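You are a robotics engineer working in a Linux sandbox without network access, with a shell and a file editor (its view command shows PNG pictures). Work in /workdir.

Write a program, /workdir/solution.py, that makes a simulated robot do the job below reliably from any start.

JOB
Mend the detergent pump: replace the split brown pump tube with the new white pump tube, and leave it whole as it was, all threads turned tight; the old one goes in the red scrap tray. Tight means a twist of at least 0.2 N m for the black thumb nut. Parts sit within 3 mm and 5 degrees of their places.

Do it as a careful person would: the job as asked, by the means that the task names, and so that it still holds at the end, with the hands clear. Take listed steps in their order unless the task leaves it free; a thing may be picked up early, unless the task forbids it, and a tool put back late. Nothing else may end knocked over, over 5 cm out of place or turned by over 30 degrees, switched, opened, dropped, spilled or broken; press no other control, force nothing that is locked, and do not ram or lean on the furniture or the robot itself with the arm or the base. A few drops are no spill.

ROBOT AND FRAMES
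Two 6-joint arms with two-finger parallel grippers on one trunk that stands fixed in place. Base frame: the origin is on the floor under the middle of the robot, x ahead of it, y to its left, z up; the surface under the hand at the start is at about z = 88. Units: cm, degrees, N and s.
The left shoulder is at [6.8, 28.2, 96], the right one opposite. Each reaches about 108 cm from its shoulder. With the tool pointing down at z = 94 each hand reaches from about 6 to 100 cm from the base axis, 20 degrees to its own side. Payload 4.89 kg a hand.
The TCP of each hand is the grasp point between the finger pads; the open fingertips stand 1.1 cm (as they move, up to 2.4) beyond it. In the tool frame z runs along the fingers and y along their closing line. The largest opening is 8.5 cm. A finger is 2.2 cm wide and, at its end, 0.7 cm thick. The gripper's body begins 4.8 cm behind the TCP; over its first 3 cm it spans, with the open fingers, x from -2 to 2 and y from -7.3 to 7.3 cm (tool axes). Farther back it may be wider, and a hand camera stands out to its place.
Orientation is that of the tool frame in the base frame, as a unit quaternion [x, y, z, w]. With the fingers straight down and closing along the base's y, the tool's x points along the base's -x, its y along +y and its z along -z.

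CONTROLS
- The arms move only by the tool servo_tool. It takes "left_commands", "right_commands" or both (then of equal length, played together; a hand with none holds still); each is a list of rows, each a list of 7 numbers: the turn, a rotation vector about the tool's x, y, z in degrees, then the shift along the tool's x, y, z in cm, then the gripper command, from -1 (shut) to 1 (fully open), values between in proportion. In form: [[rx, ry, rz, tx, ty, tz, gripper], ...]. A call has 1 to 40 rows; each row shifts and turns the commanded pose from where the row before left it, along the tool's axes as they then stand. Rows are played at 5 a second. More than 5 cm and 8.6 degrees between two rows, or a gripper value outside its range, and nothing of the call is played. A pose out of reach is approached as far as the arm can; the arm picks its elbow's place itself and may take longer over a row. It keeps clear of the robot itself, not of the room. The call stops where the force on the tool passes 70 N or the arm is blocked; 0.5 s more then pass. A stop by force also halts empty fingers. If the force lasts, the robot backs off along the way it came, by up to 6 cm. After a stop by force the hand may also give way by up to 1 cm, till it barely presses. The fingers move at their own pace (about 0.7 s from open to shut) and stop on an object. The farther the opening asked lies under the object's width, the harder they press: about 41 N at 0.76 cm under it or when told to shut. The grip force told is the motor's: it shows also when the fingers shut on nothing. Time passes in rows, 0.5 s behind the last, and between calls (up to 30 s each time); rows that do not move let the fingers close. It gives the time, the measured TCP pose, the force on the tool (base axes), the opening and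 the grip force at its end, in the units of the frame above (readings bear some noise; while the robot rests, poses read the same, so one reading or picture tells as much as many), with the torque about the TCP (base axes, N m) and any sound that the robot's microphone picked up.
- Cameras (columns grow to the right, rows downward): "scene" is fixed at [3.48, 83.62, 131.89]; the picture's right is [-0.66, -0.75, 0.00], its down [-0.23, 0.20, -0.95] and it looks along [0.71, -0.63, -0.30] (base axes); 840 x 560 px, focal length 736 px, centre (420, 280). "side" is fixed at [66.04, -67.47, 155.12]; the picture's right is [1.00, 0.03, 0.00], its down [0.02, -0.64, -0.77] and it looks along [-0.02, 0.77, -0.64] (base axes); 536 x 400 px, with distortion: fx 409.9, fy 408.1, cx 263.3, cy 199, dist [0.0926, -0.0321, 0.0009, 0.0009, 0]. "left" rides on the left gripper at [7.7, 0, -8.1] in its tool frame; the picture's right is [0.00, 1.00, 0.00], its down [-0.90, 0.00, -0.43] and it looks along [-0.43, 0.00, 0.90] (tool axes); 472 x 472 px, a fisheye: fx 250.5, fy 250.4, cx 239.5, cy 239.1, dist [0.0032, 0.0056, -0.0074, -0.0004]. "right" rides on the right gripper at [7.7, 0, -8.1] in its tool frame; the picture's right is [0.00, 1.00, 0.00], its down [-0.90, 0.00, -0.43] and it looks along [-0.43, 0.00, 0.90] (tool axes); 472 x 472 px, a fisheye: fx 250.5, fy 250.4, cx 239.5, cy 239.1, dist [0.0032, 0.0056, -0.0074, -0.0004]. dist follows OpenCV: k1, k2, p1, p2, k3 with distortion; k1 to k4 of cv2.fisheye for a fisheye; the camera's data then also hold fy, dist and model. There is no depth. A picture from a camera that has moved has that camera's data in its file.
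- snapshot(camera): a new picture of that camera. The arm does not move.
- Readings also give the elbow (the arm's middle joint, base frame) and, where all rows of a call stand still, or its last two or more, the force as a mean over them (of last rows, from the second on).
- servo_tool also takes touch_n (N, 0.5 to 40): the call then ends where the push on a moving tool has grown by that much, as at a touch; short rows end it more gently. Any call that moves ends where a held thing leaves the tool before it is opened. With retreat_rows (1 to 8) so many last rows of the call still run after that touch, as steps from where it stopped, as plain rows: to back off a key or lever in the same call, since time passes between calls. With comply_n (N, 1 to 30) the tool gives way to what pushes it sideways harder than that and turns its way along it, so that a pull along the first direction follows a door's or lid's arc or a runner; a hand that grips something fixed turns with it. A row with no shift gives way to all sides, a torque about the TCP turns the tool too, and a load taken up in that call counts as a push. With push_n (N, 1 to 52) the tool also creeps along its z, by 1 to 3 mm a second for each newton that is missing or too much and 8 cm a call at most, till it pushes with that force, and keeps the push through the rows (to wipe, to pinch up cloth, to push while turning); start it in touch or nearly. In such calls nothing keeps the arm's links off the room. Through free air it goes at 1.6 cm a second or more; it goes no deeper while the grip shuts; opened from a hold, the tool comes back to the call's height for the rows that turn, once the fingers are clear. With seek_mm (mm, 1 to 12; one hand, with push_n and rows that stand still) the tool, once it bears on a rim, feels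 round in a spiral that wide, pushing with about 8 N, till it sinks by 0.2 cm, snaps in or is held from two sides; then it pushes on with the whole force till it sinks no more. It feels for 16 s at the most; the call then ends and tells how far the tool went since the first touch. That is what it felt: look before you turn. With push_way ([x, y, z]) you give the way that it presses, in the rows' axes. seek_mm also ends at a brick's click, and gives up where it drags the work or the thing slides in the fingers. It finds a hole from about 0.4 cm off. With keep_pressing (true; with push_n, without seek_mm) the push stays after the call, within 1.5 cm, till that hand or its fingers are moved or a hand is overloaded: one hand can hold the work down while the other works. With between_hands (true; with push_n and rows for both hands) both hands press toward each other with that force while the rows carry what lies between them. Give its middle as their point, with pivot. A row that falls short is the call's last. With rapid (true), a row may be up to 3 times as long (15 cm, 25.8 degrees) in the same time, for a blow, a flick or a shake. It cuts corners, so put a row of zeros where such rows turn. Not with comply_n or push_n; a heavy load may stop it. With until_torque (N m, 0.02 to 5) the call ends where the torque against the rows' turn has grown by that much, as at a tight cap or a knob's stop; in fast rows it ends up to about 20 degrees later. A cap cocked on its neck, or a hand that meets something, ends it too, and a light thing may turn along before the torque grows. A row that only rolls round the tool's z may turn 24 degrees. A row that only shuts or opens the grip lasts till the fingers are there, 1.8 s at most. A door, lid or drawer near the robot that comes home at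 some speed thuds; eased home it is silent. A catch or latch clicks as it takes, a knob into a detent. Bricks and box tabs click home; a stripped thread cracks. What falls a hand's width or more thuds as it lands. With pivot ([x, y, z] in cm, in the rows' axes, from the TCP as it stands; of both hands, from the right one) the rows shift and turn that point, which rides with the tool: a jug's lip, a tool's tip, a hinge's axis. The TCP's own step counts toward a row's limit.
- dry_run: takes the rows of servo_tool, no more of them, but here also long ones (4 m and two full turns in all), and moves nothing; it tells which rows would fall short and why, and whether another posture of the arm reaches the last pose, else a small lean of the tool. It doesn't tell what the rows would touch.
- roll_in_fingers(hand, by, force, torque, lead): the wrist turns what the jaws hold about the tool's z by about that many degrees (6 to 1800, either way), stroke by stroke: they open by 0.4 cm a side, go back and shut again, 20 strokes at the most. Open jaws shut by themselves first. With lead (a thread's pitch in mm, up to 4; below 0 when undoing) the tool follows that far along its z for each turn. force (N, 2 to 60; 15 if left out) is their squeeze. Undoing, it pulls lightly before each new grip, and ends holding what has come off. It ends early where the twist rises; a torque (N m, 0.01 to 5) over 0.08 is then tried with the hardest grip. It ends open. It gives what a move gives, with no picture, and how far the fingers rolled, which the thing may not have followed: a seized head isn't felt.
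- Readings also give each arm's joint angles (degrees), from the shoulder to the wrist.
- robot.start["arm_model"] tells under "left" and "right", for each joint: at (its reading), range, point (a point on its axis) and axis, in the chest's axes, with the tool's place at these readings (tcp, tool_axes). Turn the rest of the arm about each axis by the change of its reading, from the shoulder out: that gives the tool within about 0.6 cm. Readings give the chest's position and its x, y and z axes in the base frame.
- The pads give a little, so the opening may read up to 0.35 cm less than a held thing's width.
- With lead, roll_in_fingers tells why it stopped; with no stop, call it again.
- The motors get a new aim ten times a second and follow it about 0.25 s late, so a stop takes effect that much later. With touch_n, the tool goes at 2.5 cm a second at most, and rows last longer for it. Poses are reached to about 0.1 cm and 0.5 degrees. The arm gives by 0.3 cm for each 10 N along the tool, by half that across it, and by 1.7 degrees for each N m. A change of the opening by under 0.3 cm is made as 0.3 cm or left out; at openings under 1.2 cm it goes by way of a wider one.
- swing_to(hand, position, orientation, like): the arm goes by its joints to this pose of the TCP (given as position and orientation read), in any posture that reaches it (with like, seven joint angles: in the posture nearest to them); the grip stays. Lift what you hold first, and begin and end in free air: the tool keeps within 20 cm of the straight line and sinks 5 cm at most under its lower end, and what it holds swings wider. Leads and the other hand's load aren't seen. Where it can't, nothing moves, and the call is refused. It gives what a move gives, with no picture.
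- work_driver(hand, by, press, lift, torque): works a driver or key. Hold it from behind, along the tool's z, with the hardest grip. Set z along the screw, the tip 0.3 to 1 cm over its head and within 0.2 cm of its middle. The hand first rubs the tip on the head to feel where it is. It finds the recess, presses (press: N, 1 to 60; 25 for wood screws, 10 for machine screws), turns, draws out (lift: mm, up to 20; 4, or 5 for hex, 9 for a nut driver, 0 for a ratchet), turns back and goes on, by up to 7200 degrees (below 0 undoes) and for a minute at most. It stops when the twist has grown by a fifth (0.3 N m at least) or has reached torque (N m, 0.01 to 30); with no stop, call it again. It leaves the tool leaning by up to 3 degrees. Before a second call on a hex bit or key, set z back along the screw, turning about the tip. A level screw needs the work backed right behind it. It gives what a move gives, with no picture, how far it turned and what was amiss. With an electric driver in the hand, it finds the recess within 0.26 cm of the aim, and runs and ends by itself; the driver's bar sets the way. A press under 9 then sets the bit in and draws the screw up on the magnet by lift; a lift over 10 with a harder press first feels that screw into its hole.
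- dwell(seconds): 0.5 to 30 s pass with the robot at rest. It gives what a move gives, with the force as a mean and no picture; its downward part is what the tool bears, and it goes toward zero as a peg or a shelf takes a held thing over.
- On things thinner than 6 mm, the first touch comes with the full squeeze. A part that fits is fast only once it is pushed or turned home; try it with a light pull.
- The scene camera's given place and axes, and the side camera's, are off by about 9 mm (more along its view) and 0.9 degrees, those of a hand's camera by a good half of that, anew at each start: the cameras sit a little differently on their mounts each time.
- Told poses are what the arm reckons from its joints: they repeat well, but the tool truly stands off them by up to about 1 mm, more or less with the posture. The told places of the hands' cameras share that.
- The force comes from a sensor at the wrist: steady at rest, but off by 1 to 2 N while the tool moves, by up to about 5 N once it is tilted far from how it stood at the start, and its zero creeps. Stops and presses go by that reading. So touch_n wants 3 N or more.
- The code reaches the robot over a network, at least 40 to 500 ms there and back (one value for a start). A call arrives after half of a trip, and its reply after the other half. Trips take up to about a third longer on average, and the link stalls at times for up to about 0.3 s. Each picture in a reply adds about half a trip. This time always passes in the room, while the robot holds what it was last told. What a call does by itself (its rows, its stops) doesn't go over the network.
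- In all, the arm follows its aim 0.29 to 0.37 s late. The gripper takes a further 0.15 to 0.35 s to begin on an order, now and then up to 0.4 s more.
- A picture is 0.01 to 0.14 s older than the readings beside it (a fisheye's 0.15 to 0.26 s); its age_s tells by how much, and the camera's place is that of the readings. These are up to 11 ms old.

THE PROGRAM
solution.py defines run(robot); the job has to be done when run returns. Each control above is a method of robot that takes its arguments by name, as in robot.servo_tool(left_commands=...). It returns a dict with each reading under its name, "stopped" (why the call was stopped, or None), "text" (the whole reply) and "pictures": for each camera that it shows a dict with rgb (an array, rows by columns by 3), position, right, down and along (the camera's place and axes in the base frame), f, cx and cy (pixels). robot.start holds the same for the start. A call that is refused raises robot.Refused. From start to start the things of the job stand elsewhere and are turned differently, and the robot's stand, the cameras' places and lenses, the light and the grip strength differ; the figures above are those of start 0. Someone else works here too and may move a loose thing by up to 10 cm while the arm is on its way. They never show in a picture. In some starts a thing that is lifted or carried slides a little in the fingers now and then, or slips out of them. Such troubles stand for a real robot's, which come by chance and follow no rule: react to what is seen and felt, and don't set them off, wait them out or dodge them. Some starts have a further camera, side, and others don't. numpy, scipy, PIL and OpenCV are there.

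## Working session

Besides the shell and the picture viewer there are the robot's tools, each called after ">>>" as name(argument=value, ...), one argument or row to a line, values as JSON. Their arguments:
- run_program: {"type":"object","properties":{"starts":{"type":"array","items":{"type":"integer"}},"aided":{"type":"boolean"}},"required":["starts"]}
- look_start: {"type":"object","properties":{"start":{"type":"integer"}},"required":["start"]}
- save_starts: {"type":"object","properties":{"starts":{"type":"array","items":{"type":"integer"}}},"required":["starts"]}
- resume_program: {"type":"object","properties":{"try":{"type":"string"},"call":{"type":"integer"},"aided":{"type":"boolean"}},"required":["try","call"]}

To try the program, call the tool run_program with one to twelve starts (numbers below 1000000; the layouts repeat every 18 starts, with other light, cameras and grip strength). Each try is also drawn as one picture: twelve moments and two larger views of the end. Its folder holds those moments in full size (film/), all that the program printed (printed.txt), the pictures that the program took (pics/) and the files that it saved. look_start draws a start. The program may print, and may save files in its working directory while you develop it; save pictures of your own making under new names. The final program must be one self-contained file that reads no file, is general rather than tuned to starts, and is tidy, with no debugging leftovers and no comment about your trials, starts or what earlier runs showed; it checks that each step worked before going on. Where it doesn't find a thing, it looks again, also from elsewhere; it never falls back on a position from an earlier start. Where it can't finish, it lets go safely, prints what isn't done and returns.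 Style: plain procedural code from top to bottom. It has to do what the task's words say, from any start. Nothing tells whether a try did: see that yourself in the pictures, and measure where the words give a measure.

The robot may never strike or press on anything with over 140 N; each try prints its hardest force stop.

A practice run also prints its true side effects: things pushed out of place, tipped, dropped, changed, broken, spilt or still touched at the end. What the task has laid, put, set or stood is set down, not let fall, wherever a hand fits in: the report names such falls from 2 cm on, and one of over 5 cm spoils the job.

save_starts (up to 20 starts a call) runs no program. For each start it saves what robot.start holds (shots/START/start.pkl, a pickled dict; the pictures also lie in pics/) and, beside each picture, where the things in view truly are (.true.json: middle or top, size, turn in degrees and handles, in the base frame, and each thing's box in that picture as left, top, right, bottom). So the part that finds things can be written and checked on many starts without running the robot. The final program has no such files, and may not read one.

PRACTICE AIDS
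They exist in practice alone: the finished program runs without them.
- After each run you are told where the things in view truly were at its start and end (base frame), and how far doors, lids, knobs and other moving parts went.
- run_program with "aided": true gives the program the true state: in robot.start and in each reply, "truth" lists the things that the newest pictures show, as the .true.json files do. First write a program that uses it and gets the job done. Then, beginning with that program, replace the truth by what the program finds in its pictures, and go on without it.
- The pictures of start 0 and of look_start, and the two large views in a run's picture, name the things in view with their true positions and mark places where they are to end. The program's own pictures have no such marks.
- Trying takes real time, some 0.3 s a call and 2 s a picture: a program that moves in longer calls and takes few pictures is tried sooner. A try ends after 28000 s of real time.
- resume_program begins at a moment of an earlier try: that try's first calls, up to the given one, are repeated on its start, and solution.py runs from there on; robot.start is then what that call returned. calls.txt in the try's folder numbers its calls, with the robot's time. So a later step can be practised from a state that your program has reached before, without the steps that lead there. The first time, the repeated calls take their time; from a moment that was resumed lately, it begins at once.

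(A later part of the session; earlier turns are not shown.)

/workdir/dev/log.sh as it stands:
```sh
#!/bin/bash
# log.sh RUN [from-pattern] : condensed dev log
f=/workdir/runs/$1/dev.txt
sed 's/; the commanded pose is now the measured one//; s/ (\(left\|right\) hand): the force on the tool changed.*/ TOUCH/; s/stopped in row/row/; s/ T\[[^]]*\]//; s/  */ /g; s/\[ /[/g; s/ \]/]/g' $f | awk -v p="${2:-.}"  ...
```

```bash
cd /workdir; for r in 021_start0 021_start23; do dev/log.sh $r "DROPPED" 210 | grep -E "DROPPED|RECOVERED|GAVE|TROUBLE|TRACE|pinch|!!|natural|taken|heard|  *TR " | awk '/ TR /{k=$2; next} {if(/TRACE/) printf "[%s]",k; print}' | sed 's/ s1.00//; s/ c1.00//; s/ yaw 0.0//' | cut -c1-175; echo; done
```

```text
DROPPED first nut counter
[12] TRACE first nut NONE | 2nd m0.14 [34.3 27.7 94.8] t80 2.8s
[15] TRACE first nut NONE | 2nd m0.13 [27.6 16.5 92.9] t54 2.5s
[18] TRACE first nut NONE | 2nd m0.12 c0.90 [34.1 2.1 91.9] t80 2.4s
[21] TRACE first nut NONE | 2nd m0.13 [32.5 36. 96.] t99 2.6s
[24] TRACE first nut NONE | 2nd m0.07 c0.20 [63.7 17.1 94.3] t170 1.8s
[27] TRACE first nut NONE | 2nd m0.19 [29.4 -2.1 93.1] t82 2.5s
[30] TRACE first nut NONE | 2nd m0.12 [24. 33.2 88.6] t9 2.3s
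[33] TRACE first nut NONE | 2nd m0.16 c0.89 [65.2 9.5 89.7] t91 2.3s
[36] TRACE first nut NONE | 2nd m0.34 c0.50 [63.4 23.9 89.4] t91 2.6s
[39] TRACE first nut NONE | 2nd m0.12 c0.97 [29. 12. 97.3] t121 2.5s
[42] TRACE first nut NONE | 2nd m0.22 c0.70 [33.9 -6.7 90.1] t84 2.5s
[45] TRACE first nut NONE | 2nd m0.17 [32.4 44.3 94.8] t99 2.6s
[48] TRACE first nut NONE | 2nd m0.59 c0.67 [70.2 21. 95.6] t1 2.4s
 !! retrieve Trouble("the first nut can't be found") tool [68.5 16.83 104.49] op 8.52
TROUBLE the first nut can't be found
 taken op 2.67
 taken op 3.21
 taken op 1.89
DROPPED rotor counter
[58] TRACE rotor [50.36 9.43 91.67] y-78 m0.71 c0.77 ERR [-0.04 0.03 -0.04] yaw 179.8 tilt 116.5/117 | 2nd m0.25 c0.82 [48.5 10.9 90.3] t62 14.8s
 pinch [50.27 12.03 92.44] lean 29 w-62 width 1.9 left 31
 taken op 1.89
[61] TRACE rotor [40.82 41.84 87.96] y-156 m0.85 ERR [-0.08 0.05 -0.04] yaw 179.8 tilt 0.4/0 | 2nd m0.51 c1.00 [40.8 41.9 91.] t180 14.4s
RECOVERED rotor 1 [([40.9, 41.8, 89.6], 24.0, 0)]
 taken op 1.89
DROPPED rotor pump
[65] TRACE rotor [68.63 17.7 94.15] y-175 m0.78 s0.95 ERR [-0.06 0.01 0.05] yaw 176.7 tilt 89.9/90 | 2nd m0.21 c0.90 [69. 14.5 94.2] t90 15.2s
 pinch [69.27 14.77 96.05] lean 8 w110 width 1.9 left 28
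 !! retrieve Lost() tool [69.27 14.78 97.91] op 3.48
[68] TRACE rotor [68.63 17.7 94.11] y-176 m0.81 s0.95 ERR [-0.06 0.01 0.03] yaw 177.2 tilt 89.1/90 | 2nd m0.15 c0.91 [69. 14.5 94.2] t90 15.5s
 pinch [68.97 14.86 96.] lean 2 w110 width 1.9 left 31
 !! retrieve Lost() tool [69.25 14.91 96.17] op 3.57
[71] TRACE rotor [68.35 17.67 94.14] y-174 m0.80 s0.94 ERR [-0.08 -0.01 0.05] yaw 176.8 tilt 89.7/90 | 2nd m0.26 c0.74 [69.5 18.8 96.3] t90 14.2s
 pinch [68.82 14.78 95.75] lean 2 w112 width 1.9 left 32
 !! retrieve Lost() tool [69.08 14.82 95.84] op 3.51
[74] TRACE rotor [68.1 17.61 94.14] y10 m0.78 s0.95 ERR [-0.08 0.04 0.04] yaw -0.7 tilt 89.8/90 | 2nd m0.26 c0.76 [69. 18.7 96.1] t87 13.9s
 pinch [68.76 15.26 95.9] lean 6 w113 width 1.9 left 30
 !! retrieve Lost() tool [68.82 15.25 97.82] op 3.51
[77] TRACE rotor [68.14 17.62 94.16] y8 m0.78 s0.95 ERR [-0.05 0.05 0.07] yaw -3.2 tilt 89.8/90 | 2nd m0.07 c0.74 [68.3 17.2 94.9] t144 15.3s
 pinch [68.58 15.28 95.66] lean 1 w113 width 1.9 left 31
 !! retrieve Lost() tool [68.55 15.28 97.15] op 3.51
[80] TRACE rotor [68.12 17.6 94.15] y-171 m0.79 s0.95 ERR [-0.06 0.03 0.06] yaw 178.1 tilt 89.6/90 | 2nd m0.07 c0.85 [68.3 17.2 94.9] t145 13.2s
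 pinch [68.53 15.22 95.78] lean 3 w113 width 1.9 left 28
 !! retrieve Lost() tool [68.55 15.28 97.07] op 3.57
[83] TRACE rotor [68.08 17.61 94.1] y14 m0.79 s0.95 ERR [-0.1 0.04 0.02] yaw 2.5 tilt 89.5/90 | 2nd m0.07 c0.83 [68.2 17.2 94.9] t144 15.8s
 pinch [68.65 15.22 96.] lean 3 w113 width 1.9 left 30
 !! retrieve Lost() tool [68.72 15.2 97.11] op 3.48
GAVE UP rotor [([68.5, 16.0, 94.1], 11.0, 90)]

DROPPED cover pump
[18] TRACE cover [50.5 18.97 90.75] y-70 m0.81 ERR [0.03 0.03 -0.07] yaw 0.5 tilt 26.7/26 | 2nd m0.14 c0.98 [50. 4.4 97.6] t58 17.9s
[21] TRACE cover [50.51 18.93 90.78] y-70 m0.88 ERR [0.04 -0.01 -0.04] yaw 0.4 tilt 26.3/26 | 2nd m0.09 c1.00 [47.6 28.5 94.2] t58 17.0s
 pinch [50.19 19.76 92.72] lean 24 w108 width 3.2 left 0
 !! retrieve Lost() tool [50.22 19.76 93.3] op 4.79
[24] TRACE cover [50.53 18.92 90.72] y-70 m0.88 ERR [0.06 -0.02 -0.09] yaw 0.4 tilt 26.2/26 | 2nd m0.10 c1.00 [46.8 30.1 94.7] t59 16.1s
 pinch [50.19 19.82 92.72] lean 26 w108 width 3.2 left 0
 !! retrieve Lost() tool [50.18 19.84 93.22] op 4.79
[27] TRACE cover [50.52 18.94 90.76] y-70 m0.88 ERR [0.05 -0.11 -0.05] yaw 0.4 tilt 26.2/26 | 2nd m0.12 c1.00 [48.3 28.8 93.9] t65 18.6s
 pinch [50.21 19.81 92.78] lean 23 w135 width 3.2 left 0
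 !! retrieve Lost() tool [50.23 19.85 93.27] op 4.79
[30] TRACE cover [50.53 18.96 90.74] y-70 m0.88 ERR [-0.04 -0.08 -0.08] yaw 0.5 tilt 26.2/26 | 2nd m0.12 c1.00 [48. 28.8 93.8] t60 17.3s
 pinch [50.3 19.72 92.76] lean 22 w-45 width 3.2 left 0
 !! retrieve Lost() tool [50.29 19.7 93.41] op 4.79
[33] TRACE cover [50.55 18.98 90.76] y-70 m0.88 ERR [-0.02 -0.06 -0.05] yaw 0.5 tilt 26.2/26 | 2nd m0.12 c1.00 [48. 28.6 94.2] t64 19.2s
 pinch [50.11 19.79 93.8] lean 6 w-71 width 3.2 left 0
 taken op 3.11
[36] TRACE cover [38.5 47.17 87.92] y46 m0.91 ERR [0.01 -0.03 -0.08] yaw 0.5 tilt 0.4/0 | 2nd m0.26 c1.00 [31.4 54.4 92.6] t55 18.5s
RECOVERED cover 5 [([38.5, 47.2, 89.1], 46.0, 0)]
 taken op 3.19
DROPPED cover edge
[40] TRACE cover [49.37 6.19 91.29] y-30 m0.81 s0.99 ERR [0.02 0.03 -0.02] yaw 3.3 tilt 25.7/26 | 2nd m0.16 c1.00 [49.5 7.2 96.5] t63 19.5s
 pinch [48.51 5.87 93.2] lean 26 w55 width 3.2 left 0
 !! retrieve Lost() tool [48.48 5.85 93.68] op 4.84
[43] TRACE cover [49.36 6.19 91.22] y150 m0.86 s0.99 ERR [0.01 0.03 -0.08] yaw -176.8 tilt 25.3/26 | 2nd m0.18 c0.99 [49.7 6.1 98.7] t60 18.9s
 pinch [48.61 5.86 93.34] lean 25 w-152 width 3.2 left 0
 !! retrieve Lost() tool [48.65 5.89 93.81] op 4.84
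[46] TRACE cover [49.38 6.19 91.21] y150 m0.88 s0.98 ERR [0.04 0.03 -0.09] yaw -176.8 tilt 25.1/26 | 2nd m0.17 c0.99 [49.7 6.1 98.7] t60 17.8s
 pinch [48.55 5.88 93.23] lean 25 w46 width 3.2 left 0
 !! retrieve Lost() tool [48.57 5.86 93.77] op 4.84
[49] TRACE cover [49.37 6.19 91.22] y-30 m0.85 s0.98 ERR [0.03 0.03 -0.09] yaw 3.2 tilt 25.2/26 | 2nd m0.14 c0.96 [49. 7.3 97.2] t59 18.2s
 pinch [48.44 5.88 93.13] lean 24 w-152 width 3.2 left 0
 !! retrieve Lost() tool [48.43 5.87 93.73] op 4.84
[52] TRACE cover [49.35 6.18 91.21] y-30 m0.85 s0.98 ERR [0.01 0.02 -0.09] yaw 3.2 tilt 25.0/26 | 2nd m0.17 c0.92 [49.3 7.4 98.8] t58 17.0s
 pinch [48.4 5.88 93.1] lean 27 w-152 width 3.2 left 0
 !! retrieve Lost() tool [48.4 5.87 93.71] op 4.84
[55] TRACE cover [49.36 6.17 91.2] y150 m0.87 s0.97 ERR [0.02 0.01 -0.1] yaw -176.8 tilt 24.9/26 | 2nd m0.17 c0.92 [49.3 7.3 98.8] t58 20.4s
 pinch [48.54 5.8 94.09] lean 11 w-142 width 3.2 left 0
 taken op 3.16
[58] TRACE cover [39.34 47.7 87.9] y173 m0.89 ERR [0.04 -0. -0.1] yaw 0.2 tilt 0.2/0 | 2nd m0.23 c1.00 [36.6 47.9 94.2] t59 19.9s
RECOVERED cover 6 [([39.3, 47.7, 89.1], 173.0, 0)]
 taken op 3.19
DROPPED cover side
[62] TRACE cover [60.54 23.15 87.88] y-157 m0.79 s0.90 ERR [-0.07 -0.07 -0.12] yaw -0.1 tilt 0.7/0 | 2nd m0.32 c1.00 [59.1 22.2 90.3] t15 18.1s
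 pinch [60.32 23.26 90.66] lean 1 w-30 width 3.2 left 0
 taken op 3.16
[65] TRACE cover [39.19 47.65 87.9] y91 m0.85 ERR [-0.01 -0.05 -0.1] yaw -179.5 tilt 0.3/0 | 2nd m0.17 c0.94 [31.2 57.7 93.] t59 19.5s
RECOVERED cover 1 [([39.2, 47.7, 89.1], -89.0, 0)]
 taken op 1.88
 taken op 1.23
DROPPED old tube pump
[72] TRACE old tube [48.69 8.23 87.91] y-45 m0.87 s0.94 c0.88 ERR [-0.02 0.01 -0.07] yaw -0.2 tilt 0.2/0 | 2nd m0.21 c0.78 [48.5 6.5 90.] t43 24.7s
[75] TRACE old tube [48.76 8.28 87.94] y-45 m0.89 s0.98 c0.98 ERR [0.03 0.06 -0.05] yaw -0.3 tilt 0.2/0 | 2nd m0.34 c0.94 [48.9 8.4 89.] t28 25.2s
 pinch [45.24 3.99 92.15] lean 5 w165 width 1.2 left 0
 taken op 1.23
[78] TRACE old tube [34.18 -12.43 87.94] y135 m0.90 c0.90 ERR [-0.01 -0. -0.04] yaw 0.3 tilt 0.2/0 | 2nd m0.43 c0.83 [34.2 -12.5 88.2] t18 24.2s
RECOVERED old tube 1 [([35.1, -11.5, 89.7], 135.0, 0)]
```

```bash
cd /workdir; ls; ls src dev; wc -l src/*.py; cat src/10_frames.py src/20_shapes.py
```

```text
dev
pics
runs
shots
solution.py
src
start0
dev:
K16.pkl
base.py
base2.py
bundle.npy
bundle.pkl
bundle.py
dbg.py
e1.py
e10.py
e11.py
e12.py
e13.py
e2.py
e3.py
e4.py
e5.py
e6.py
e7.py
e8.py
e9.py
lg.py
lk.py
log.sh
logsheet.py
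mk.sh
off.py
pr.sh
r1.py
r2.py
r3.py
r4.py
r5.py
r6.py
r7.py
r8.py
r9.py
reach.py
sheet.py
src_v1
t1.py
t2.py
t3.py
t4.py
t5.py
t6.py
t7.py
t8.py
tmp.py
tools_ov.py
vis0.py
vt.py
wrap.py
x1.py
x2.py
x2p.py

src:
10_frames.py
20_shapes.py
30_seeing.py
40_motion.py
50_finding.py
60_handling.py
65_astray.py
70_job.py
   83 src/10_frames.py
  168 src/20_shapes.py
  239 src/30_seeing.py
  131 src/40_motion.py
  208 src/50_finding.py
  218 src/60_handling.py
  104 src/65_astray.py
   55 src/70_job.py
 1206 total
"""Mend the detergent pump: take it apart, change the tube, put it together again.

Lengths are in cm and angles in degrees; a pose is a 4 x 4 matrix. Every part has its frame at the
middle of its underside (the pump and the tubes: on the shaft's axis), with y toward the tube's bow.
"""
from types import SimpleNamespace

import cv2
import numpy as np
from numpy.linalg import inv, norm
from scipy.optimize import least_squares
from scipy.spatial.transform import Rotation

COUNTER = 88.0
SIDES = {'left': 1, 'right': -1}


class Trouble(Exception):
    """A step that can't be done."""


class Lost(Exception):
    """The part in work has slipped out, or isn't where it should be."""


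# ---------------------------------------------------------------- poses

def frame(place=(0, 0, 0), turn=(0, 0, 0)):
    pose = np.eye(4)
    pose[:3, :3] = Rotation.from_rotvec(turn, degrees=True).as_matrix()
    pose[:3, 3] = place
    return pose


def level(place, yaw):
    return frame(place, (0, 0, yaw))


def raised(pose, by):
    return frame((0, 0, by)) @ pose


def at_height(pose, z):
    return raised(pose, z - pose[2, 3])


def carry(pose, points):
    return points @ pose[:3, :3].T + pose[:3, 3]


def turn_of(pose):
    return Rotation.from_matrix(pose[:3, :3]).as_rotvec(degrees=True)


def yaw_of(pose):
    return np.degrees(np.arctan2(pose[1, 0] - pose[0, 1], pose[0, 0] + pose[1, 1]))


def tilt_of(pose):
    return np.degrees(np.arccos(np.clip(pose[2, 2], -1, 1)))


def wrapped(angle):
    return (angle + 180) % 360 - 180


def apart(a, b):
    """Level distance between two poses."""
    return norm(a[:2, 3] - b[:2, 3])


def near(a, b, distance, angle):
    return norm(a[:3, 3] - b[:3, 3]) < distance and norm(turn_of(inv(a) @ b)) < angle


DOWN = frame(turn=(0, 180, 0))


def tool_at(place, yaw, pitch=0):
    """The tool pointing down; at yaw 0 its camera is on the robot's side of the fingers."""
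    return level(place, yaw) @ DOWN @ frame(turn=(0, pitch, 0))


# ---------------------------------------------------------------- shapes of the things
# A piece is a pair: samples of its edges (point, direction, radius of the rounding, whose sign
# picks the side) and a function that is below zero inside it.

def samples(points, directions, rounding):
    edges = np.c_[points, directions, np.full(len(points), float(rounding))]
    return np.r_[edges, edges * [1, 1, 1, 1, 1, 1, -1]] if rounding else edges


def line(a, b, rounding=0):
    run = np.subtract(b, a, dtype=float)
    count = int(norm(run) / 0.4) + 1
    shares = (np.arange(count)[:, None] + 0.5) / count
    return samples(a + shares * run, np.tile(run / norm(run), (count, 1)), rounding)


def arc(x, y, z, radius, span=360, rounding=0):
    count = int(np.radians(span) * (radius / 0.4 + 1))
    a = np.radians(span) * (np.arange(count) + 0.5) / count
    return samples(np.c_[x + radius * np.cos(a), y + radius * np.sin(a), z + 0 * a],
                   np.c_[-np.sin(a), np.cos(a), 0 * a], rounding)


def u_line(radius, end, z, rounding=0):
    legs = [line((x, end, z), (x, 0, z), rounding) for x in (-radius, radius)]
    return np.concatenate([arc(0, 0, z, radius, 180, rounding), *legs])


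def u_radius(p):
    return np.hypot(p[..., 0], np.maximum(p[..., 1], 0))


def block(xs, ys, zs, rounding=0):
    ends = np.sort([xs, ys, zs], axis=1) + [rounding, -rounding]
    corners = np.array(list(np.ndindex(2, 2, 2)))
    edges = [line(ends[range(3), a], ends[range(3), b], rounding)
             for a in corners for b in corners if (b - a).sum() == 1 == abs(b - a).sum()]

    def depth(p):
        out = abs(p - ends.mean(1)) - np.ptp(ends, axis=1) / 2
        return norm(np.maximum(out, 0), axis=-1) + np.minimum(out.max(-1), 0) - rounding
    return np.concatenate(edges), depth


def peg(x, radius, low, high):
    edges = np.r_[arc(x, 0, low, radius), arc(x, 0, high, radius), line((x, 0, low), (x, 0, high), radius)]
    return edges, lambda p: np.maximum.reduce([np.hypot(p[..., 0] - x, p[..., 1]) - radius, low - p[..., 2], p[..., 2] - high])


def u_wall(inner, outer, end, low, high):
    edges = np.concatenate([u_line(r, end, z) for r in (inner, outer) for z in (low, high)])
    return edges, lambda p: np.maximum.reduce([inner - u_radius(p), u_radius(p) - outer, end - p[..., 1], low - p[..., 2], p[..., 2] - high])


def u_hose(radius, end, z, thickness):
    return u_line(radius, end, z, thickness), lambda p: np.maximum(np.hypot(u_radius(p) - radius, p[..., 2] - z) - thickness, end - p[..., 1])


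def circles(z, radius, *xs):
    """Rings that show but hide nothing."""
    return np.concatenate([arc(x, 0, z, radius) for x in xs]), None


def plain(piece):
    """A piece whose edges don't show."""
    return piece[0][:0], piece[1]


def hollow(piece, inside):
    return piece[0], lambda p: np.maximum(piece[1](p), -inside[1](p))


def across(point, patch, width, *axes):
    """Ways to pinch a part at this point, give or take the patch: along the axis, or else along any level one."""
    return [(point, patch, np.multiply(axis, sign), width) for axis in axes or arc(0, 0, 0, 2.2, 180)[:, 3:6] for sign in (-1, 1)]


def thing(pieces, colour, spots, **facts):
    edges = np.concatenate([edges for edges, _ in pieces])
    return SimpleNamespace(edges=edges, points=edges[:, :3], solids=[solid for _, solid in pieces if solid],
                           colour=colour, spots=np.array(spots, float), **facts)


def tube(colour):
    return thing([u_hose(3.0, -4.72, 0.56, 0.54), block((-3.98, 3.98), (-6.13, -4.72), (0, 1.23)),
                  block((-1.09, 1.09), (-6.08, -4.92), (1.0, 3.44), 0.15)],
                 colour, [*u_line(3.0, -4.5, 0.6)[::4, :3], (-0.5, -5.5, 3.3), (0.5, -5.5, 3.3)],
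                 least_match=0.6, least_colour=0.35, repeat=360, middle=(0, -2, 0), room=7,
                 seat=frame((0, 0, 5.2)), way_in=[(-0.12, 2.6), (-0.12, 1.4), (0.05, 1.4), (0.05, -0.5)],
                 grip=(0, -5.5, 3.85), width=1.2, tilts=range(0, 61, 15),
                 pinches=across((0, -5.5, 2.6), (0.4, 0, 0.4), 1.2, (0, 1, 0)) + across((0, -5.5, 2.6), (0, 0.2, 0.4), 2.2, (1, 0, 0)))


def nut(x):
    return thing([peg(0, 1.31, 0.43, 1.5), peg(0, 0.7, 0, 0.43), circles(1.5, 0.34, 0)], 'black', arc(0, 0, 1.0, 0.85)[::2, :3],
                 least_match=0.65, least_colour=0, repeat=0, middle=(0, 0, 0), room=3.5,
                 seat=frame((x, 0, 7.6)), way_in=[(0, 1.4), (0, -0.5)], grip=(0, 0, 2.65), width=2.6, tilts=range(0, 181, 30),
                 pinches=across((0, 0, 0.95), (0, 0, 0.3), 2.6) + across((0, 0, 0.75), (0.3, 0.3, 0), 1.5, (0, 0, 1)))


COLOURS = {  # ranges of hue, saturation and value; wide, as glare pales every colour
    'blue': [((95, 30, 50), (118, 255, 255))],
    'red': [((0, 45, 60), (10, 255, 255)), ((170, 45, 60), (180, 255, 255))],
    'brown': [((8, 35, 35), (26, 255, 255))],
    'yellow': [((21, 35, 70), (40, 255, 255))],
    'black': [((0, 0, 0), (180, 255, 115))],
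    'white': [((0, 0, 90), (180, 45, 255))],
    'clear': [((0, 0, 60), (180, 110, 255))],
}
# spots: points that have the thing's colour. least_match, least_colour: what a picture must bear out.
# repeat: the turn after which it looks the same (0: round). middle, room: the disc it needs on the counter.
# seat: its place in the pump. way_in: (y, z) points that lead to it. grip, width: where the fingers take it.
# tilts, pinches: how it may lie after a fall, and where it can be taken then.
THINGS = {
    'pump': thing([block((-6.58, 6.58), (-9.97, 5.57), (0.23, 5.2), 0.5), u_wall(3.65, 4.4, -4.6, 5.2, 7.2),
                   plain(peg(0, 0.35, 5.2, 7.6))]
                  + [piece for s in (-1, 1) for piece in (peg(5.2 * s, 0.83, 5.2, 7.2), peg(5.2 * s, 0.29, 7.2, 9.0),
                                                          block((0.83 * s, 2.0 * s), (-7.08, -6.16), (5.2, 6.0)))],
                  'blue', [(x, -9, 5) for x in (-5.5, -2, 2, 5.5)] + [(x, y, 5) for x in (-5.5, 5.5) for y in (-7.5, -6)],
                  least_match=0.45, least_colour=0.2, repeat=360, middle=(0, -2.2, 0), room=15),
    'tray': thing([hollow(block((-7.5, 7.5), (-8.5, 8.5), (0, 2.8), 0.3), block((-6.8, 6.8), (-7.8, 7.8), (0.4, 9)))],
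                  'red', arc(0, 0, 1.5, 5.5)[::8, :3],
                  least_match=0.55, least_colour=0.4, repeat=180, middle=(0, 0, 0), room=11.5),
    'old tube': tube('brown'),
    'new tube': tube('white'),
    'rotor': thing([peg(0, 0.94, 0, 3.2), circles(3.2, 0.41, 0), block((-3.3, 3.3), (-0.76, 0.76), (1.3, 1.6)),
                    peg(-1.65, 0.68, 0.05, 1.25), peg(1.65, 0.68, 0.05, 1.25)],
                   'yellow', [(x, 0, 1.5) for x in (-2.8, -2.3, 2.3, 2.8)] + [(0, y, 2.8) for y in (-0.6, 0.6)],
                   least_match=0.6, least_colour=0.3, repeat=180, middle=(0, 0, 0), room=4,
                   seat=frame((0, 0, 5.2)), way_in=[(0, 3), (0, -0.5)], grip=(0, 0, 3.7), width=1.9, tilts=range(0, 181, 20),
                   pinches=across((0, 0, 2.6), (0, 0, 0.3), 1.9) + across((0, 0, 1.45), (0, 0.4, 0), 6.6, (1, 0, 0))
                   + across((0, 0, 1.6), (0.3, 0.3, 0), 3.2, (0, 0, 1))),
    'cover': thing([block((-6.4, 6.4), (-4.6, 4.6), (0, 0.4)), circles(0.4, 0.33, -5.2, 5.2), circles(2.2, 1.58, 0),
                    plain(peg(0, 1.55, 0.4, 2.15))],
                   'clear', arc(0, 0, 0.4, 3.5)[::4, :3],
                   least_match=0.5, least_colour=0, repeat=180, middle=(0, 0, 0), room=8.3,
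                   seat=frame((0, 0, 7.2)), way_in=[(0, 2.4), (0, -0.5)], grip=(0, 0, 2.95), width=3.2, tilts=range(0, 61, 12),
                   pinches=across((0, 0, 1.5), (0, 0, 0.3), 3.2)),
    'first nut': nut(5.2),
    'second nut': nut(-5.2),
}


def placed(scene, pose):
    """A scene is a list of (thing, pose) pairs; this one moved as a whole."""
    return [(thing, pose @ offset) for thing, offset in scene]


def clearance(points, scene):
    """How near the points come to the counter or the scene; below zero inside them."""
    depths = [depth(carry(inv(pose), points)).min() for thing, pose in scene for depth in thing.solids]
    return min([points[:, 2].min() - COUNTER, *depths])


def gripper_end(y, opening):
    """How far the gripper reaches along the tool's z at this y, with a little to spare."""
    out, tip = abs(y) - opening / 2, 2.5 - 1.3 * (opening / 8.5) ** 3
    return -4.4 if out < -2.6 else tip - 4.6 if out < -0.15 else tip if out < 1.1 else tip - 2.0 - 0.75 * out


def hand_points(opening):
    """Points that fill the fingers, the gripper's body and its camera, in the tool's frame."""
    ys = [side * y for y in np.arange(opening / 2, 7.5, 0.3) for side in (-1, 1)]
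    fingers = [(x, y, gripper_end(y, opening) - back) for x in (-1.2, -0.6, 0, 0.6, 1.2) for y in ys for back in (0, 0.7, 1.4, 2.1)]
    body = [(x, y, z) for x in np.arange(-4.5, 10, 1.4) for y in np.arange(-4.2, 4.3, 1.4) for z in (-7, -10, -14, -18, -22)]
    return np.array(fingers + body)
```

```bash
cd /workdir; cat src/30_seeing.py src/40_motion.py
```

```text
# ---------------------------------------------------------------- finding shapes in a hand camera's picture

MOUNT = frame((7.7, 0, -8.1)) @ frame(turn=(0, -25.5, 0)) @ frame(turn=(0, 0, 90))


def camera_of(view):
    return view.tool @ view.mount


def pixels(view, points):
    p = carry(inv(camera_of(view)), points)
    off = np.hypot(p[..., 0], p[..., 1]) + 1e-9
    angle, lens = np.arctan2(off, p[..., 2]), view.lens
    scale = angle * np.polyval([*lens['dist'][::-1], 1], angle ** 2) / off
    return np.stack([lens['cx'] + lens['f'] * scale * p[..., 0], lens['cy'] + lens['fy'] * scale * p[..., 1]], -1)


def sample(image, at):
    return cv2.remap(image, at.astype(np.float32), None, cv2.INTER_LINEAR)


def make_view(picture, tool, mount, opening):
    """A picture with the camera's pose and with masks of the lens's field and of what the gripper leaves clear.

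    Its rgb has the tints trebled, so that the clear cover has edges; its hsv is balanced on the counter's grey.
    """
    rgb = np.float32(picture['rgb'])
    view = SimpleNamespace(rgb=3 * rgb - 2 * rgb.mean(2, keepdims=True), lens=picture, tool=tool, mount=mount, opening=opening)
    view.field = np.zeros(rgb.shape[:2], np.uint8)
    view.field[6:-6, 6:-6] = 1
    view.field[np.hypot(*(np.indices(view.field.shape) - view.field.shape[0] / 2)) > 255] = 0
    view.clear = view.field.copy()
    for y in np.arange(-7.5, 7.5, 0.1):
        corners = [(x, y + dy, z) for x in (-1.4, 1.4) for dy in (0, 0.1) for z in (-9, -5, gripper_end(y + 0.05, opening))]
        cv2.fillConvexPoly(view.clear, cv2.convexHull(pixels(view, carry(tool, np.array(corners))).astype(np.int32)), 0)
    grey = np.median(rgb[view.clear > 0], axis=0) + 1
    view.hsv = cv2.cvtColor(np.uint8(np.minimum(rgb * grey.mean() / grey, 255)), cv2.COLOR_RGB2HSV)
    return view


def colour_mask(view, colour):
    return np.float32(sum(cv2.inRange(view.hsv, low, high) > 0 for low, high in COLOURS[colour]))


def edge_directions(image):
    """Per pixel, the doubled angle of the edge's normal as a vector; short where the edge is faint."""
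    gx, gy = (cv2.Sobel(image, -1, *order, scale=1 / 8) for order in ((1, 0), (0, 1)))
    tensor = np.dstack([(gx * gx - gy * gy).mean(2), (2 * gx * gy).mean(2)])
    return tensor / (norm(tensor, axis=2, keepdims=True) + 5)


def outline(edges, pose, eye):
    """Where the edges of a shape at this pose are seen from the eye."""
    points, along, rounding = carry(pose, edges[:, :3]), edges[:, 3:6] @ pose[:3, :3].T, edges[:, 6:]
    across = np.cross(along, points - eye)
    distance = norm(across, axis=1, keepdims=True) + 1e-9
    across, sine = across / distance, np.clip(rounding / distance, -0.9, 0.9)
    return points + rounding * (across * np.sqrt(1 - sine ** 2) - sine * np.cross(across, along)), along


def hidden(points, eye, scene):
    way = (eye - points) / norm(eye - points, axis=1, keepdims=True)
    rays = points[:, None] + way[:, None] * np.r_[0, 0.08, 0.16, np.arange(0.3, 9, 0.2)][:, None]
    covered = np.zeros(len(points), bool)
    for thing, pose in scene:
        local = carry(inv(pose), rays)
        for depth in thing.solids:
            covered |= (depth(local) < -0.015).any(1)
    return covered


def in_picture(view, points):
    """Which points are in the picture and not behind the gripper."""
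    at = pixels(view, points)[None]
    local = carry(inv(view.tool), points)
    between_fingers = (abs(local[:, 1]) < view.opening / 2 - 0.15) & (local[:, 2] > -2)
    return np.where(between_fingers, sample(view.field, at)[0], sample(view.clear, at)[0]) > 0


def edges_of(scene):
    return np.concatenate([np.c_[carry(pose, t.points), t.edges[:, 3:6] @ pose[:3, :3].T, t.edges[:, 6]] for t, pose in scene])


def seen_edges(view, edges, pose):
    """Pixels of the edges and their normals in the picture."""
    points, along = outline(edges, pose, camera_of(view)[:3, 3])
    at = pixels(view, points)
    normal = (pixels(view, points + 0.01 * along) - at)[:, ::-1] * [1, -1]
    return at, normal / (norm(normal, axis=1, keepdims=True) + 1e-9)


def nearest_edge(view, at, normal, reach):
    """How far along each normal the likeliest edge of the picture lies; nan where there is none."""
    steps = np.arange(-reach - 1.5, reach + 1.6, 0.5)
    across = at[:, None] + normal[:, None] * steps[:, None]
    profile = sum(sample(view.rgb, across + shift * normal[:, None, ::-1] * [1, -1]) for shift in (-1.2, 0, 1.2)) / 3
    slope = np.sqrt(((profile[:, 2:] - profile[:, :-2]) ** 2).mean(2))
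    slope = (slope[:, 2:] + 2 * slope[:, 1:-1] + slope[:, :-2]) / 4
    before, here, after, steps = slope[:, :-2], slope[:, 1:-1], slope[:, 2:], steps[3:-3]
    peak = steps + 0.25 * (before - after) / np.minimum(before - 2 * here + after, -1e-6)
    merit = (here >= before) * (here > after) * (here > 2.5) * np.sqrt(here) * np.exp(-1.4 * (steps / reach) ** 2)
    best = np.arange(len(at)), merit.argmax(1)
    return np.where(merit[best] > 0, peak[best], np.nan)


def visible_edges(view, scene, pose, others):
    """The edges of the scene that this view shows, and their share of those that are turned to it."""
    eye, edges = camera_of(view)[:3, 3], edges_of(scene)
    points, along = outline(edges, pose, eye)
    facing = norm(np.cross(along, points - eye), axis=1) > 0.25 * norm(points - eye, axis=1)
    exposed = facing & ~hidden(points, eye, placed(scene, pose))
    visible = exposed & in_picture(view, points) & ~hidden(points, eye, others)
    return edges[visible], visible.sum() / exposed.sum()


def edge_misses(view, edges, pose, nudged, span):
    """A row for each edge: how far off the picture's edge is, then how far each nudged pose moves it."""
    at, normal = seen_edges(view, edges, pose)
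    moves = [((pixels(view, outline(edges, p, camera_of(view)[:3, 3])[0]) - at) * normal).sum(1) for p in nudged]
    return np.column_stack([nearest_edge(view, at, normal, span), *moves])


def edges_match(view, edges, pose):
    at, normal = seen_edges(view, edges, pose)
    doubled = np.c_[normal[:, 0] ** 2 - normal[:, 1] ** 2, 2 * normal.prod(1)]
    aligned = (sample(edge_directions(view.rgb), at[None])[0] * doubled).sum(1) > 0.35
    return aligned & (abs(nearest_edge(view, at, normal, 2)) < 1.2)


def colours_match(view, thing, pose):
    spots = carry(pose, thing.spots)
    return sample(colour_mask(view, thing.colour), pixels(view, spots)[None])[0][in_picture(view, spots)]


def fit(views, scene, pose, spread, reach=0.4, others=()):
    """Move the scene from this pose till its edges lie on those of the pictures.

    spread tells how far it may shift along and turn about its own axes, reach how far off an edge may be at first.
    Gives the pose, the share of its edges that is shown, and the shares of those and of its colour that match.
    """
    reach *= views[0].lens['f'] / norm(pose[:3, 3] - camera_of(views[0])[:3, 3])
    change, found, spread = np.zeros(6), pose, np.array(spread, float)
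    for turn, span in enumerate(np.geomspace(max(reach, 2), 2, 8).tolist() + [2, 2]):
        if turn % 4 == 0:
            edges, shares = zip(*(visible_edges(view, scene, found, others) for view in views))
            sights = [sight for sight in zip(views, edges) if len(sight[1]) >= 10]
            if not sights:
                return SimpleNamespace(pose=pose, match=0.0, shown=0.0, colour=0.0)
        nudged = [pose @ frame(*(change + 1e-3 * d).reshape(2, 3)) for d in np.eye(6)]
        misses = np.concatenate([edge_misses(*sight, found, nudged, span) for sight in sights])
        misses = misses[np.isfinite(misses[:, 0])]
        off, slopes, step = misses[:, 0], misses[:, 1:] / 1e-3, np.zeros(6)
        for _ in range(3):
            weighted = slopes.T / (0.3 * span) ** 2 / (1 + ((off - slopes @ step) / (span / 3)) ** 2)
            step = np.linalg.solve(weighted @ slopes + np.diag(spread ** -2), weighted @ off - change / spread ** 2)
        change = change + step
        found = pose @ frame(*change.reshape(2, 3))
    colours = np.concatenate([colours_match(view, *placed(scene, found)[0]) for view, _ in sights])
    return SimpleNamespace(pose=found, match=np.concatenate([edges_match(*sight, found) for sight in sights]).mean(),
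                           shown=np.mean(shares), colour=colours.sum() / max(len(colours), 1))


def plan_of(scene, lie):
    """The scene seen from above as it lies: points on its level edges, their normals' angles, and its coloured spots."""
    eye = np.array([0, 0, 40.0])
    points, along = outline(edges_of(scene), lie, eye)
    keep = np.flatnonzero((abs(along[:, 2]) < 0.8) & ~hidden(points, eye, placed(scene, lie)))
    keep = keep[::len(keep) // 100 + 1]
    return points[keep], np.degrees(np.arctan2(along[keep, 1], along[keep, 0])) + 90, carry(lie, scene[0][0].spots)


def flat_layers(views, colour, x, y, levels):
    """The pictures laid flat at each level: how well they bear out an edge, for twelve normals, and last the colour."""
    layers = np.zeros((13, len(levels), *x.shape), np.float32)
    normals = np.float32([(np.cos(a), np.sin(a)) for a in np.arange(12) * np.pi / 6])
    for view in views:
        smooth, mask = cv2.GaussianBlur(view.rgb, (0, 0), 0.8), colour_mask(view, colour)
        for k, z in enumerate(levels):
            at = pixels(view, np.dstack([x, y, 0 * x + z]))
            clear = cv2.erode(sample(view.clear, at), np.ones((3, 3)))
            directions = cv2.GaussianBlur(edge_directions(sample(smooth, at)) * clear[..., None], (0, 0), 1)
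            layers[:12, k] += np.tensordot(normals, directions, (1, 2))
            layers[12, k] += sample(mask, at) * clear
    return layers


def search(views, scene, centre, radius, heights, count, lies=(np.eye(4),)):
    """The likeliest poses of the scene within radius of the centre and between these heights above the counter.

    For each way it may lie and each yaw, its plan is slid over the pictures laid flat.
    """
    plans = [plan_of(scene, lie) for lie in lies]
    extent = np.concatenate([np.r_[points, spots] for points, _, spots in plans])
    size, steps = norm(extent[:, :2], axis=1).max(), int(2 * (heights[1] - heights[0])) + 1
    cell = max(0.25, size / 25)
    inner, margin = 2 * int(radius / cell) + 1, int(size / cell) + 2
    axis = (np.arange(inner + 2 * margin) - margin - inner // 2) * cell
    x, y = np.meshgrid(centre[0] + axis, centre[1] + axis)
    levels = COUNTER + heights[0] + 0.5 * np.arange(steps + int(2 * extent[:, 2].max()) + 1)
    layers = flat_layers(views, scene[0][0].colour, x, y, levels)

    def mean_at(points, kinds):
        total = np.zeros((steps, inner, inner), np.float32)
        for kind, (i, j, k) in zip(kinds, np.round(points / (cell, cell, 0.5)).astype(int) + (margin, margin, 0)):
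            total += layers[kind, max(k, 0):max(k, 0) + steps, j:j + inner, i:i + inner]
        return total / len(points)

    peaks = []
    for lie, (points, angles, spots) in zip(lies, plans):
        best, best_yaw = np.full((2, steps, inner, inner), -1, np.float32)
        for yaw in np.arange(0, 360, np.degrees(2 * cell / size)):
            turned = level((0, 0, 0), yaw)
            score = mean_at(carry(turned, points), np.round((angles + yaw) / 15).astype(int) % 12)
            score += 0.5 * mean_at(carry(turned, spots), [12] * len(spots))
            best_yaw[score > best] = yaw
            best = np.maximum(best, score)
        for _ in range(max(2, count // len(lies))):
            k, j, i = np.unravel_index(best.argmax(), best.shape)
            peaks.append((best[k, j, i], level((x[0, i + margin], y[j + margin, 0], levels[k]), best_yaw[k, j, i]) @ lie))
            best[:, max(j - 4, 0):j + 5, max(i - 4, 0):i + 5] = -1
    return [pose for _, pose in sorted(peaks, key=lambda peak: -peak[0])[:count]]


def true_mount(views, poses, scene):
    """The camera's place on the hand that makes these sightings of a standing scene agree, its pose then, and the misfit."""
    points = edges_of(scene)[::5, :3]
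    seen = [carry(inv(camera_of(view)) @ pose, points) for view, pose in zip(views, poses)]

    def solution(x):
        return MOUNT @ frame(x[:3], x[3:6]), level((x[6], x[7], COUNTER), x[8])

    def misfit(x):
        mount, pose = solution(x)
        gaps = np.concatenate([carry(view.tool @ mount, p) - carry(pose, points) for view, p in zip(views, seen)])
        return np.r_[gaps.ravel() / np.sqrt(len(points)), 0.02 * x[:6]]
    best = least_squares(misfit, np.r_[np.zeros(6), poses[0][:2, 3], yaw_of(poses[0])])
    return *solution(best.x), norm(best.fun[:-6]) / np.sqrt(len(views))


# ---------------------------------------------------------------- moving the arms
# One hand works at a time. job.aim is its commanded pose, job.hold the pose of the held part in its tool frame.

WRIST = 24.5


def tool_now(job):
    turn = Rotation.from_quat(job.reading[job.hand + '_orientation']).as_rotvec(degrees=True)
    return frame(job.reading[job.hand + '_position'], turn)


def opening(job):
    return job.reading[job.hand + '_opening']


def bearing(hand, place):
    """The yaw of a downward tool at this place when its wrist joint is in mid range."""
    x, y = place[0] - 6, place[1] - 42 * SIDES[hand]
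    return np.degrees(np.arctan2(y, x) + SIDES[hand] * np.arcsin(min(1, 13.3 / np.hypot(x, y))))


def wrist_angle(hand, tool):
    return wrapped(yaw_of(tool @ DOWN) - bearing(hand, tool[:3, 3]))


def ceiling(hand, place):
    """How high a downward tool can get over this place."""
    out = np.sqrt(np.maximum(0, (place[0] - 6) ** 2 + (place[1] - 42 * SIDES[hand]) ** 2 - 13.3 ** 2)) - 10
    return 71.5 + np.sqrt(np.maximum(0, 81.68 ** 2 - out ** 2))


def rows_to(job, end, step):
    """Rows for a straight move, turning the way round that keeps the wrist joint within its range."""
    places = np.array([job.aim[:3, 3], end[:3, 3]])
    yaws = np.array([bearing(job.hand, p[:3, 3]) + wrist_angle(job.hand, p) for p in (job.aim, end)])
    leans = np.array([turn_of(inv(tool_at((0, 0, 0), y)) @ p) for y, p in zip(yaws, (job.aim, end))])
    count = int(max(norm(places[1] - places[0]) / step, (abs(yaws[1] - yaws[0]) + norm(leans[1] - leans[0])) / 8)) + 1
    rows, before = [], job.aim
    for share in np.arange(1, count + 1) / count:
        mix = np.array([1 - share, share])
        change = inv(before) @ tool_at(mix @ places, mix @ yaws) @ frame(turn=mix @ leans)
        turn, shift = turn_of(change).round(1), change[:3, 3].round(2)
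        rows.append([*turn.tolist(), *shift.tolist(), job.grip])
        before = before @ frame(shift, turn)
    return rows


def settle(job):
    """Let the arm come to rest and make sure that the fingers still have their part."""
    job.reading = job.robot.dwell(seconds=0.5)
    if job.held and opening(job) < 0.5:
        job.poses[job.held], job.held = tool_now(job) @ job.hold, None
        raise Lost


def play(job, rows, **options):
    """Play rows and keep track of the commanded pose. Tells whether all of them were played."""
    for first in range(0, len(rows), 40):
        job.reading = job.robot.servo_tool(**{job.hand + '_commands': rows[first:first + 40]}, **options)
        if job.reading['stopped'] or 'push_n' in options or 'out of reach' in job.reading['text']:
            job.aim = tool_now(job)
            settle(job)
            return False
    for row in rows:
        job.aim = job.aim @ frame(row[3:6], row[:3])
    return True


def move(job, pose, step=4.0):
    if not play(job, rows_to(job, pose, step)) and not near(job.aim, pose, 1, 5):
        raise Trouble(f"the {job.hand} hand can't get to {pose[:3, 3].round(1)}")
    miss = inv(job.aim) @ tool_now(job)
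    job.aim = job.aim @ frame(0.25 * miss[:3, 3], 0.25 * turn_of(miss))


def touches(job, pose, gently=True):
    """Move toward the pose; tells whether something stopped the hand on the way."""
    return not play(job, rows_to(job, pose, 0.15 if gently else 0.5), touch_n=3.5 if gently else 6)


def roll(job, by, pitch=0.0, **options):
    angles = np.linspace(0, by, int(abs(by) / 23.5) + 2)
    steps = zip(np.diff(angles.round(1)).tolist(), np.diff((pitch * angles / 360).round(2)).tolist())
    return play(job, [[0, 0, turn, 0, 0, shift, job.grip] for turn, shift in steps], **options)


def set_opening(job, width):
    job.grip = float(np.clip(width / 4.25 - 1, -1, 1))
    play(job, [[0, 0, 0, 0, 0, 0, job.grip]])


def wrist_of(tool):
    return carry(tool, np.array([0, 0, -WRIST]))


def lowest(job, tool):
    """The height of the fingertips or of the held part, whichever is lower."""
    points = [(-1.1, 0, 2.3), (1.1, 0, 2.3), *(carry(job.hold, THINGS[job.held].points) if job.held else ())]
    return carry(tool, np.array(points))[:, 2].min()


def aloft(job, tool):
    """The pose raised till the fingers and their part pass over the pump, as far as the arm reaches."""
    wrist = wrist_of(tool)
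    return raised(tool, min(max(0, COUNTER + 10.8 - lowest(job, tool)), ceiling(job.hand, wrist) + WRIST - wrist[2]))


def rise(job):
    above = aloft(job, job.aim)
    if above[2, 3] > job.aim[2, 3] + 0.5:
        move(job, above, 1.5)


def travel(job, pose):
    """Go up and across to above this pose."""
    rise(job)
    move(job, aloft(job, pose))


def rest(job):
    travel(job, tool_at((36, 41 * SIDES[job.hand], COUNTER + 20), 0))


def use(job, hand):
    """Take the working hand out of the way and go on with this one."""
    if hand != job.hand:
        rest(job)
        job.hand, job.grip = hand, 1.0
        job.aim = tool_now(job)
```

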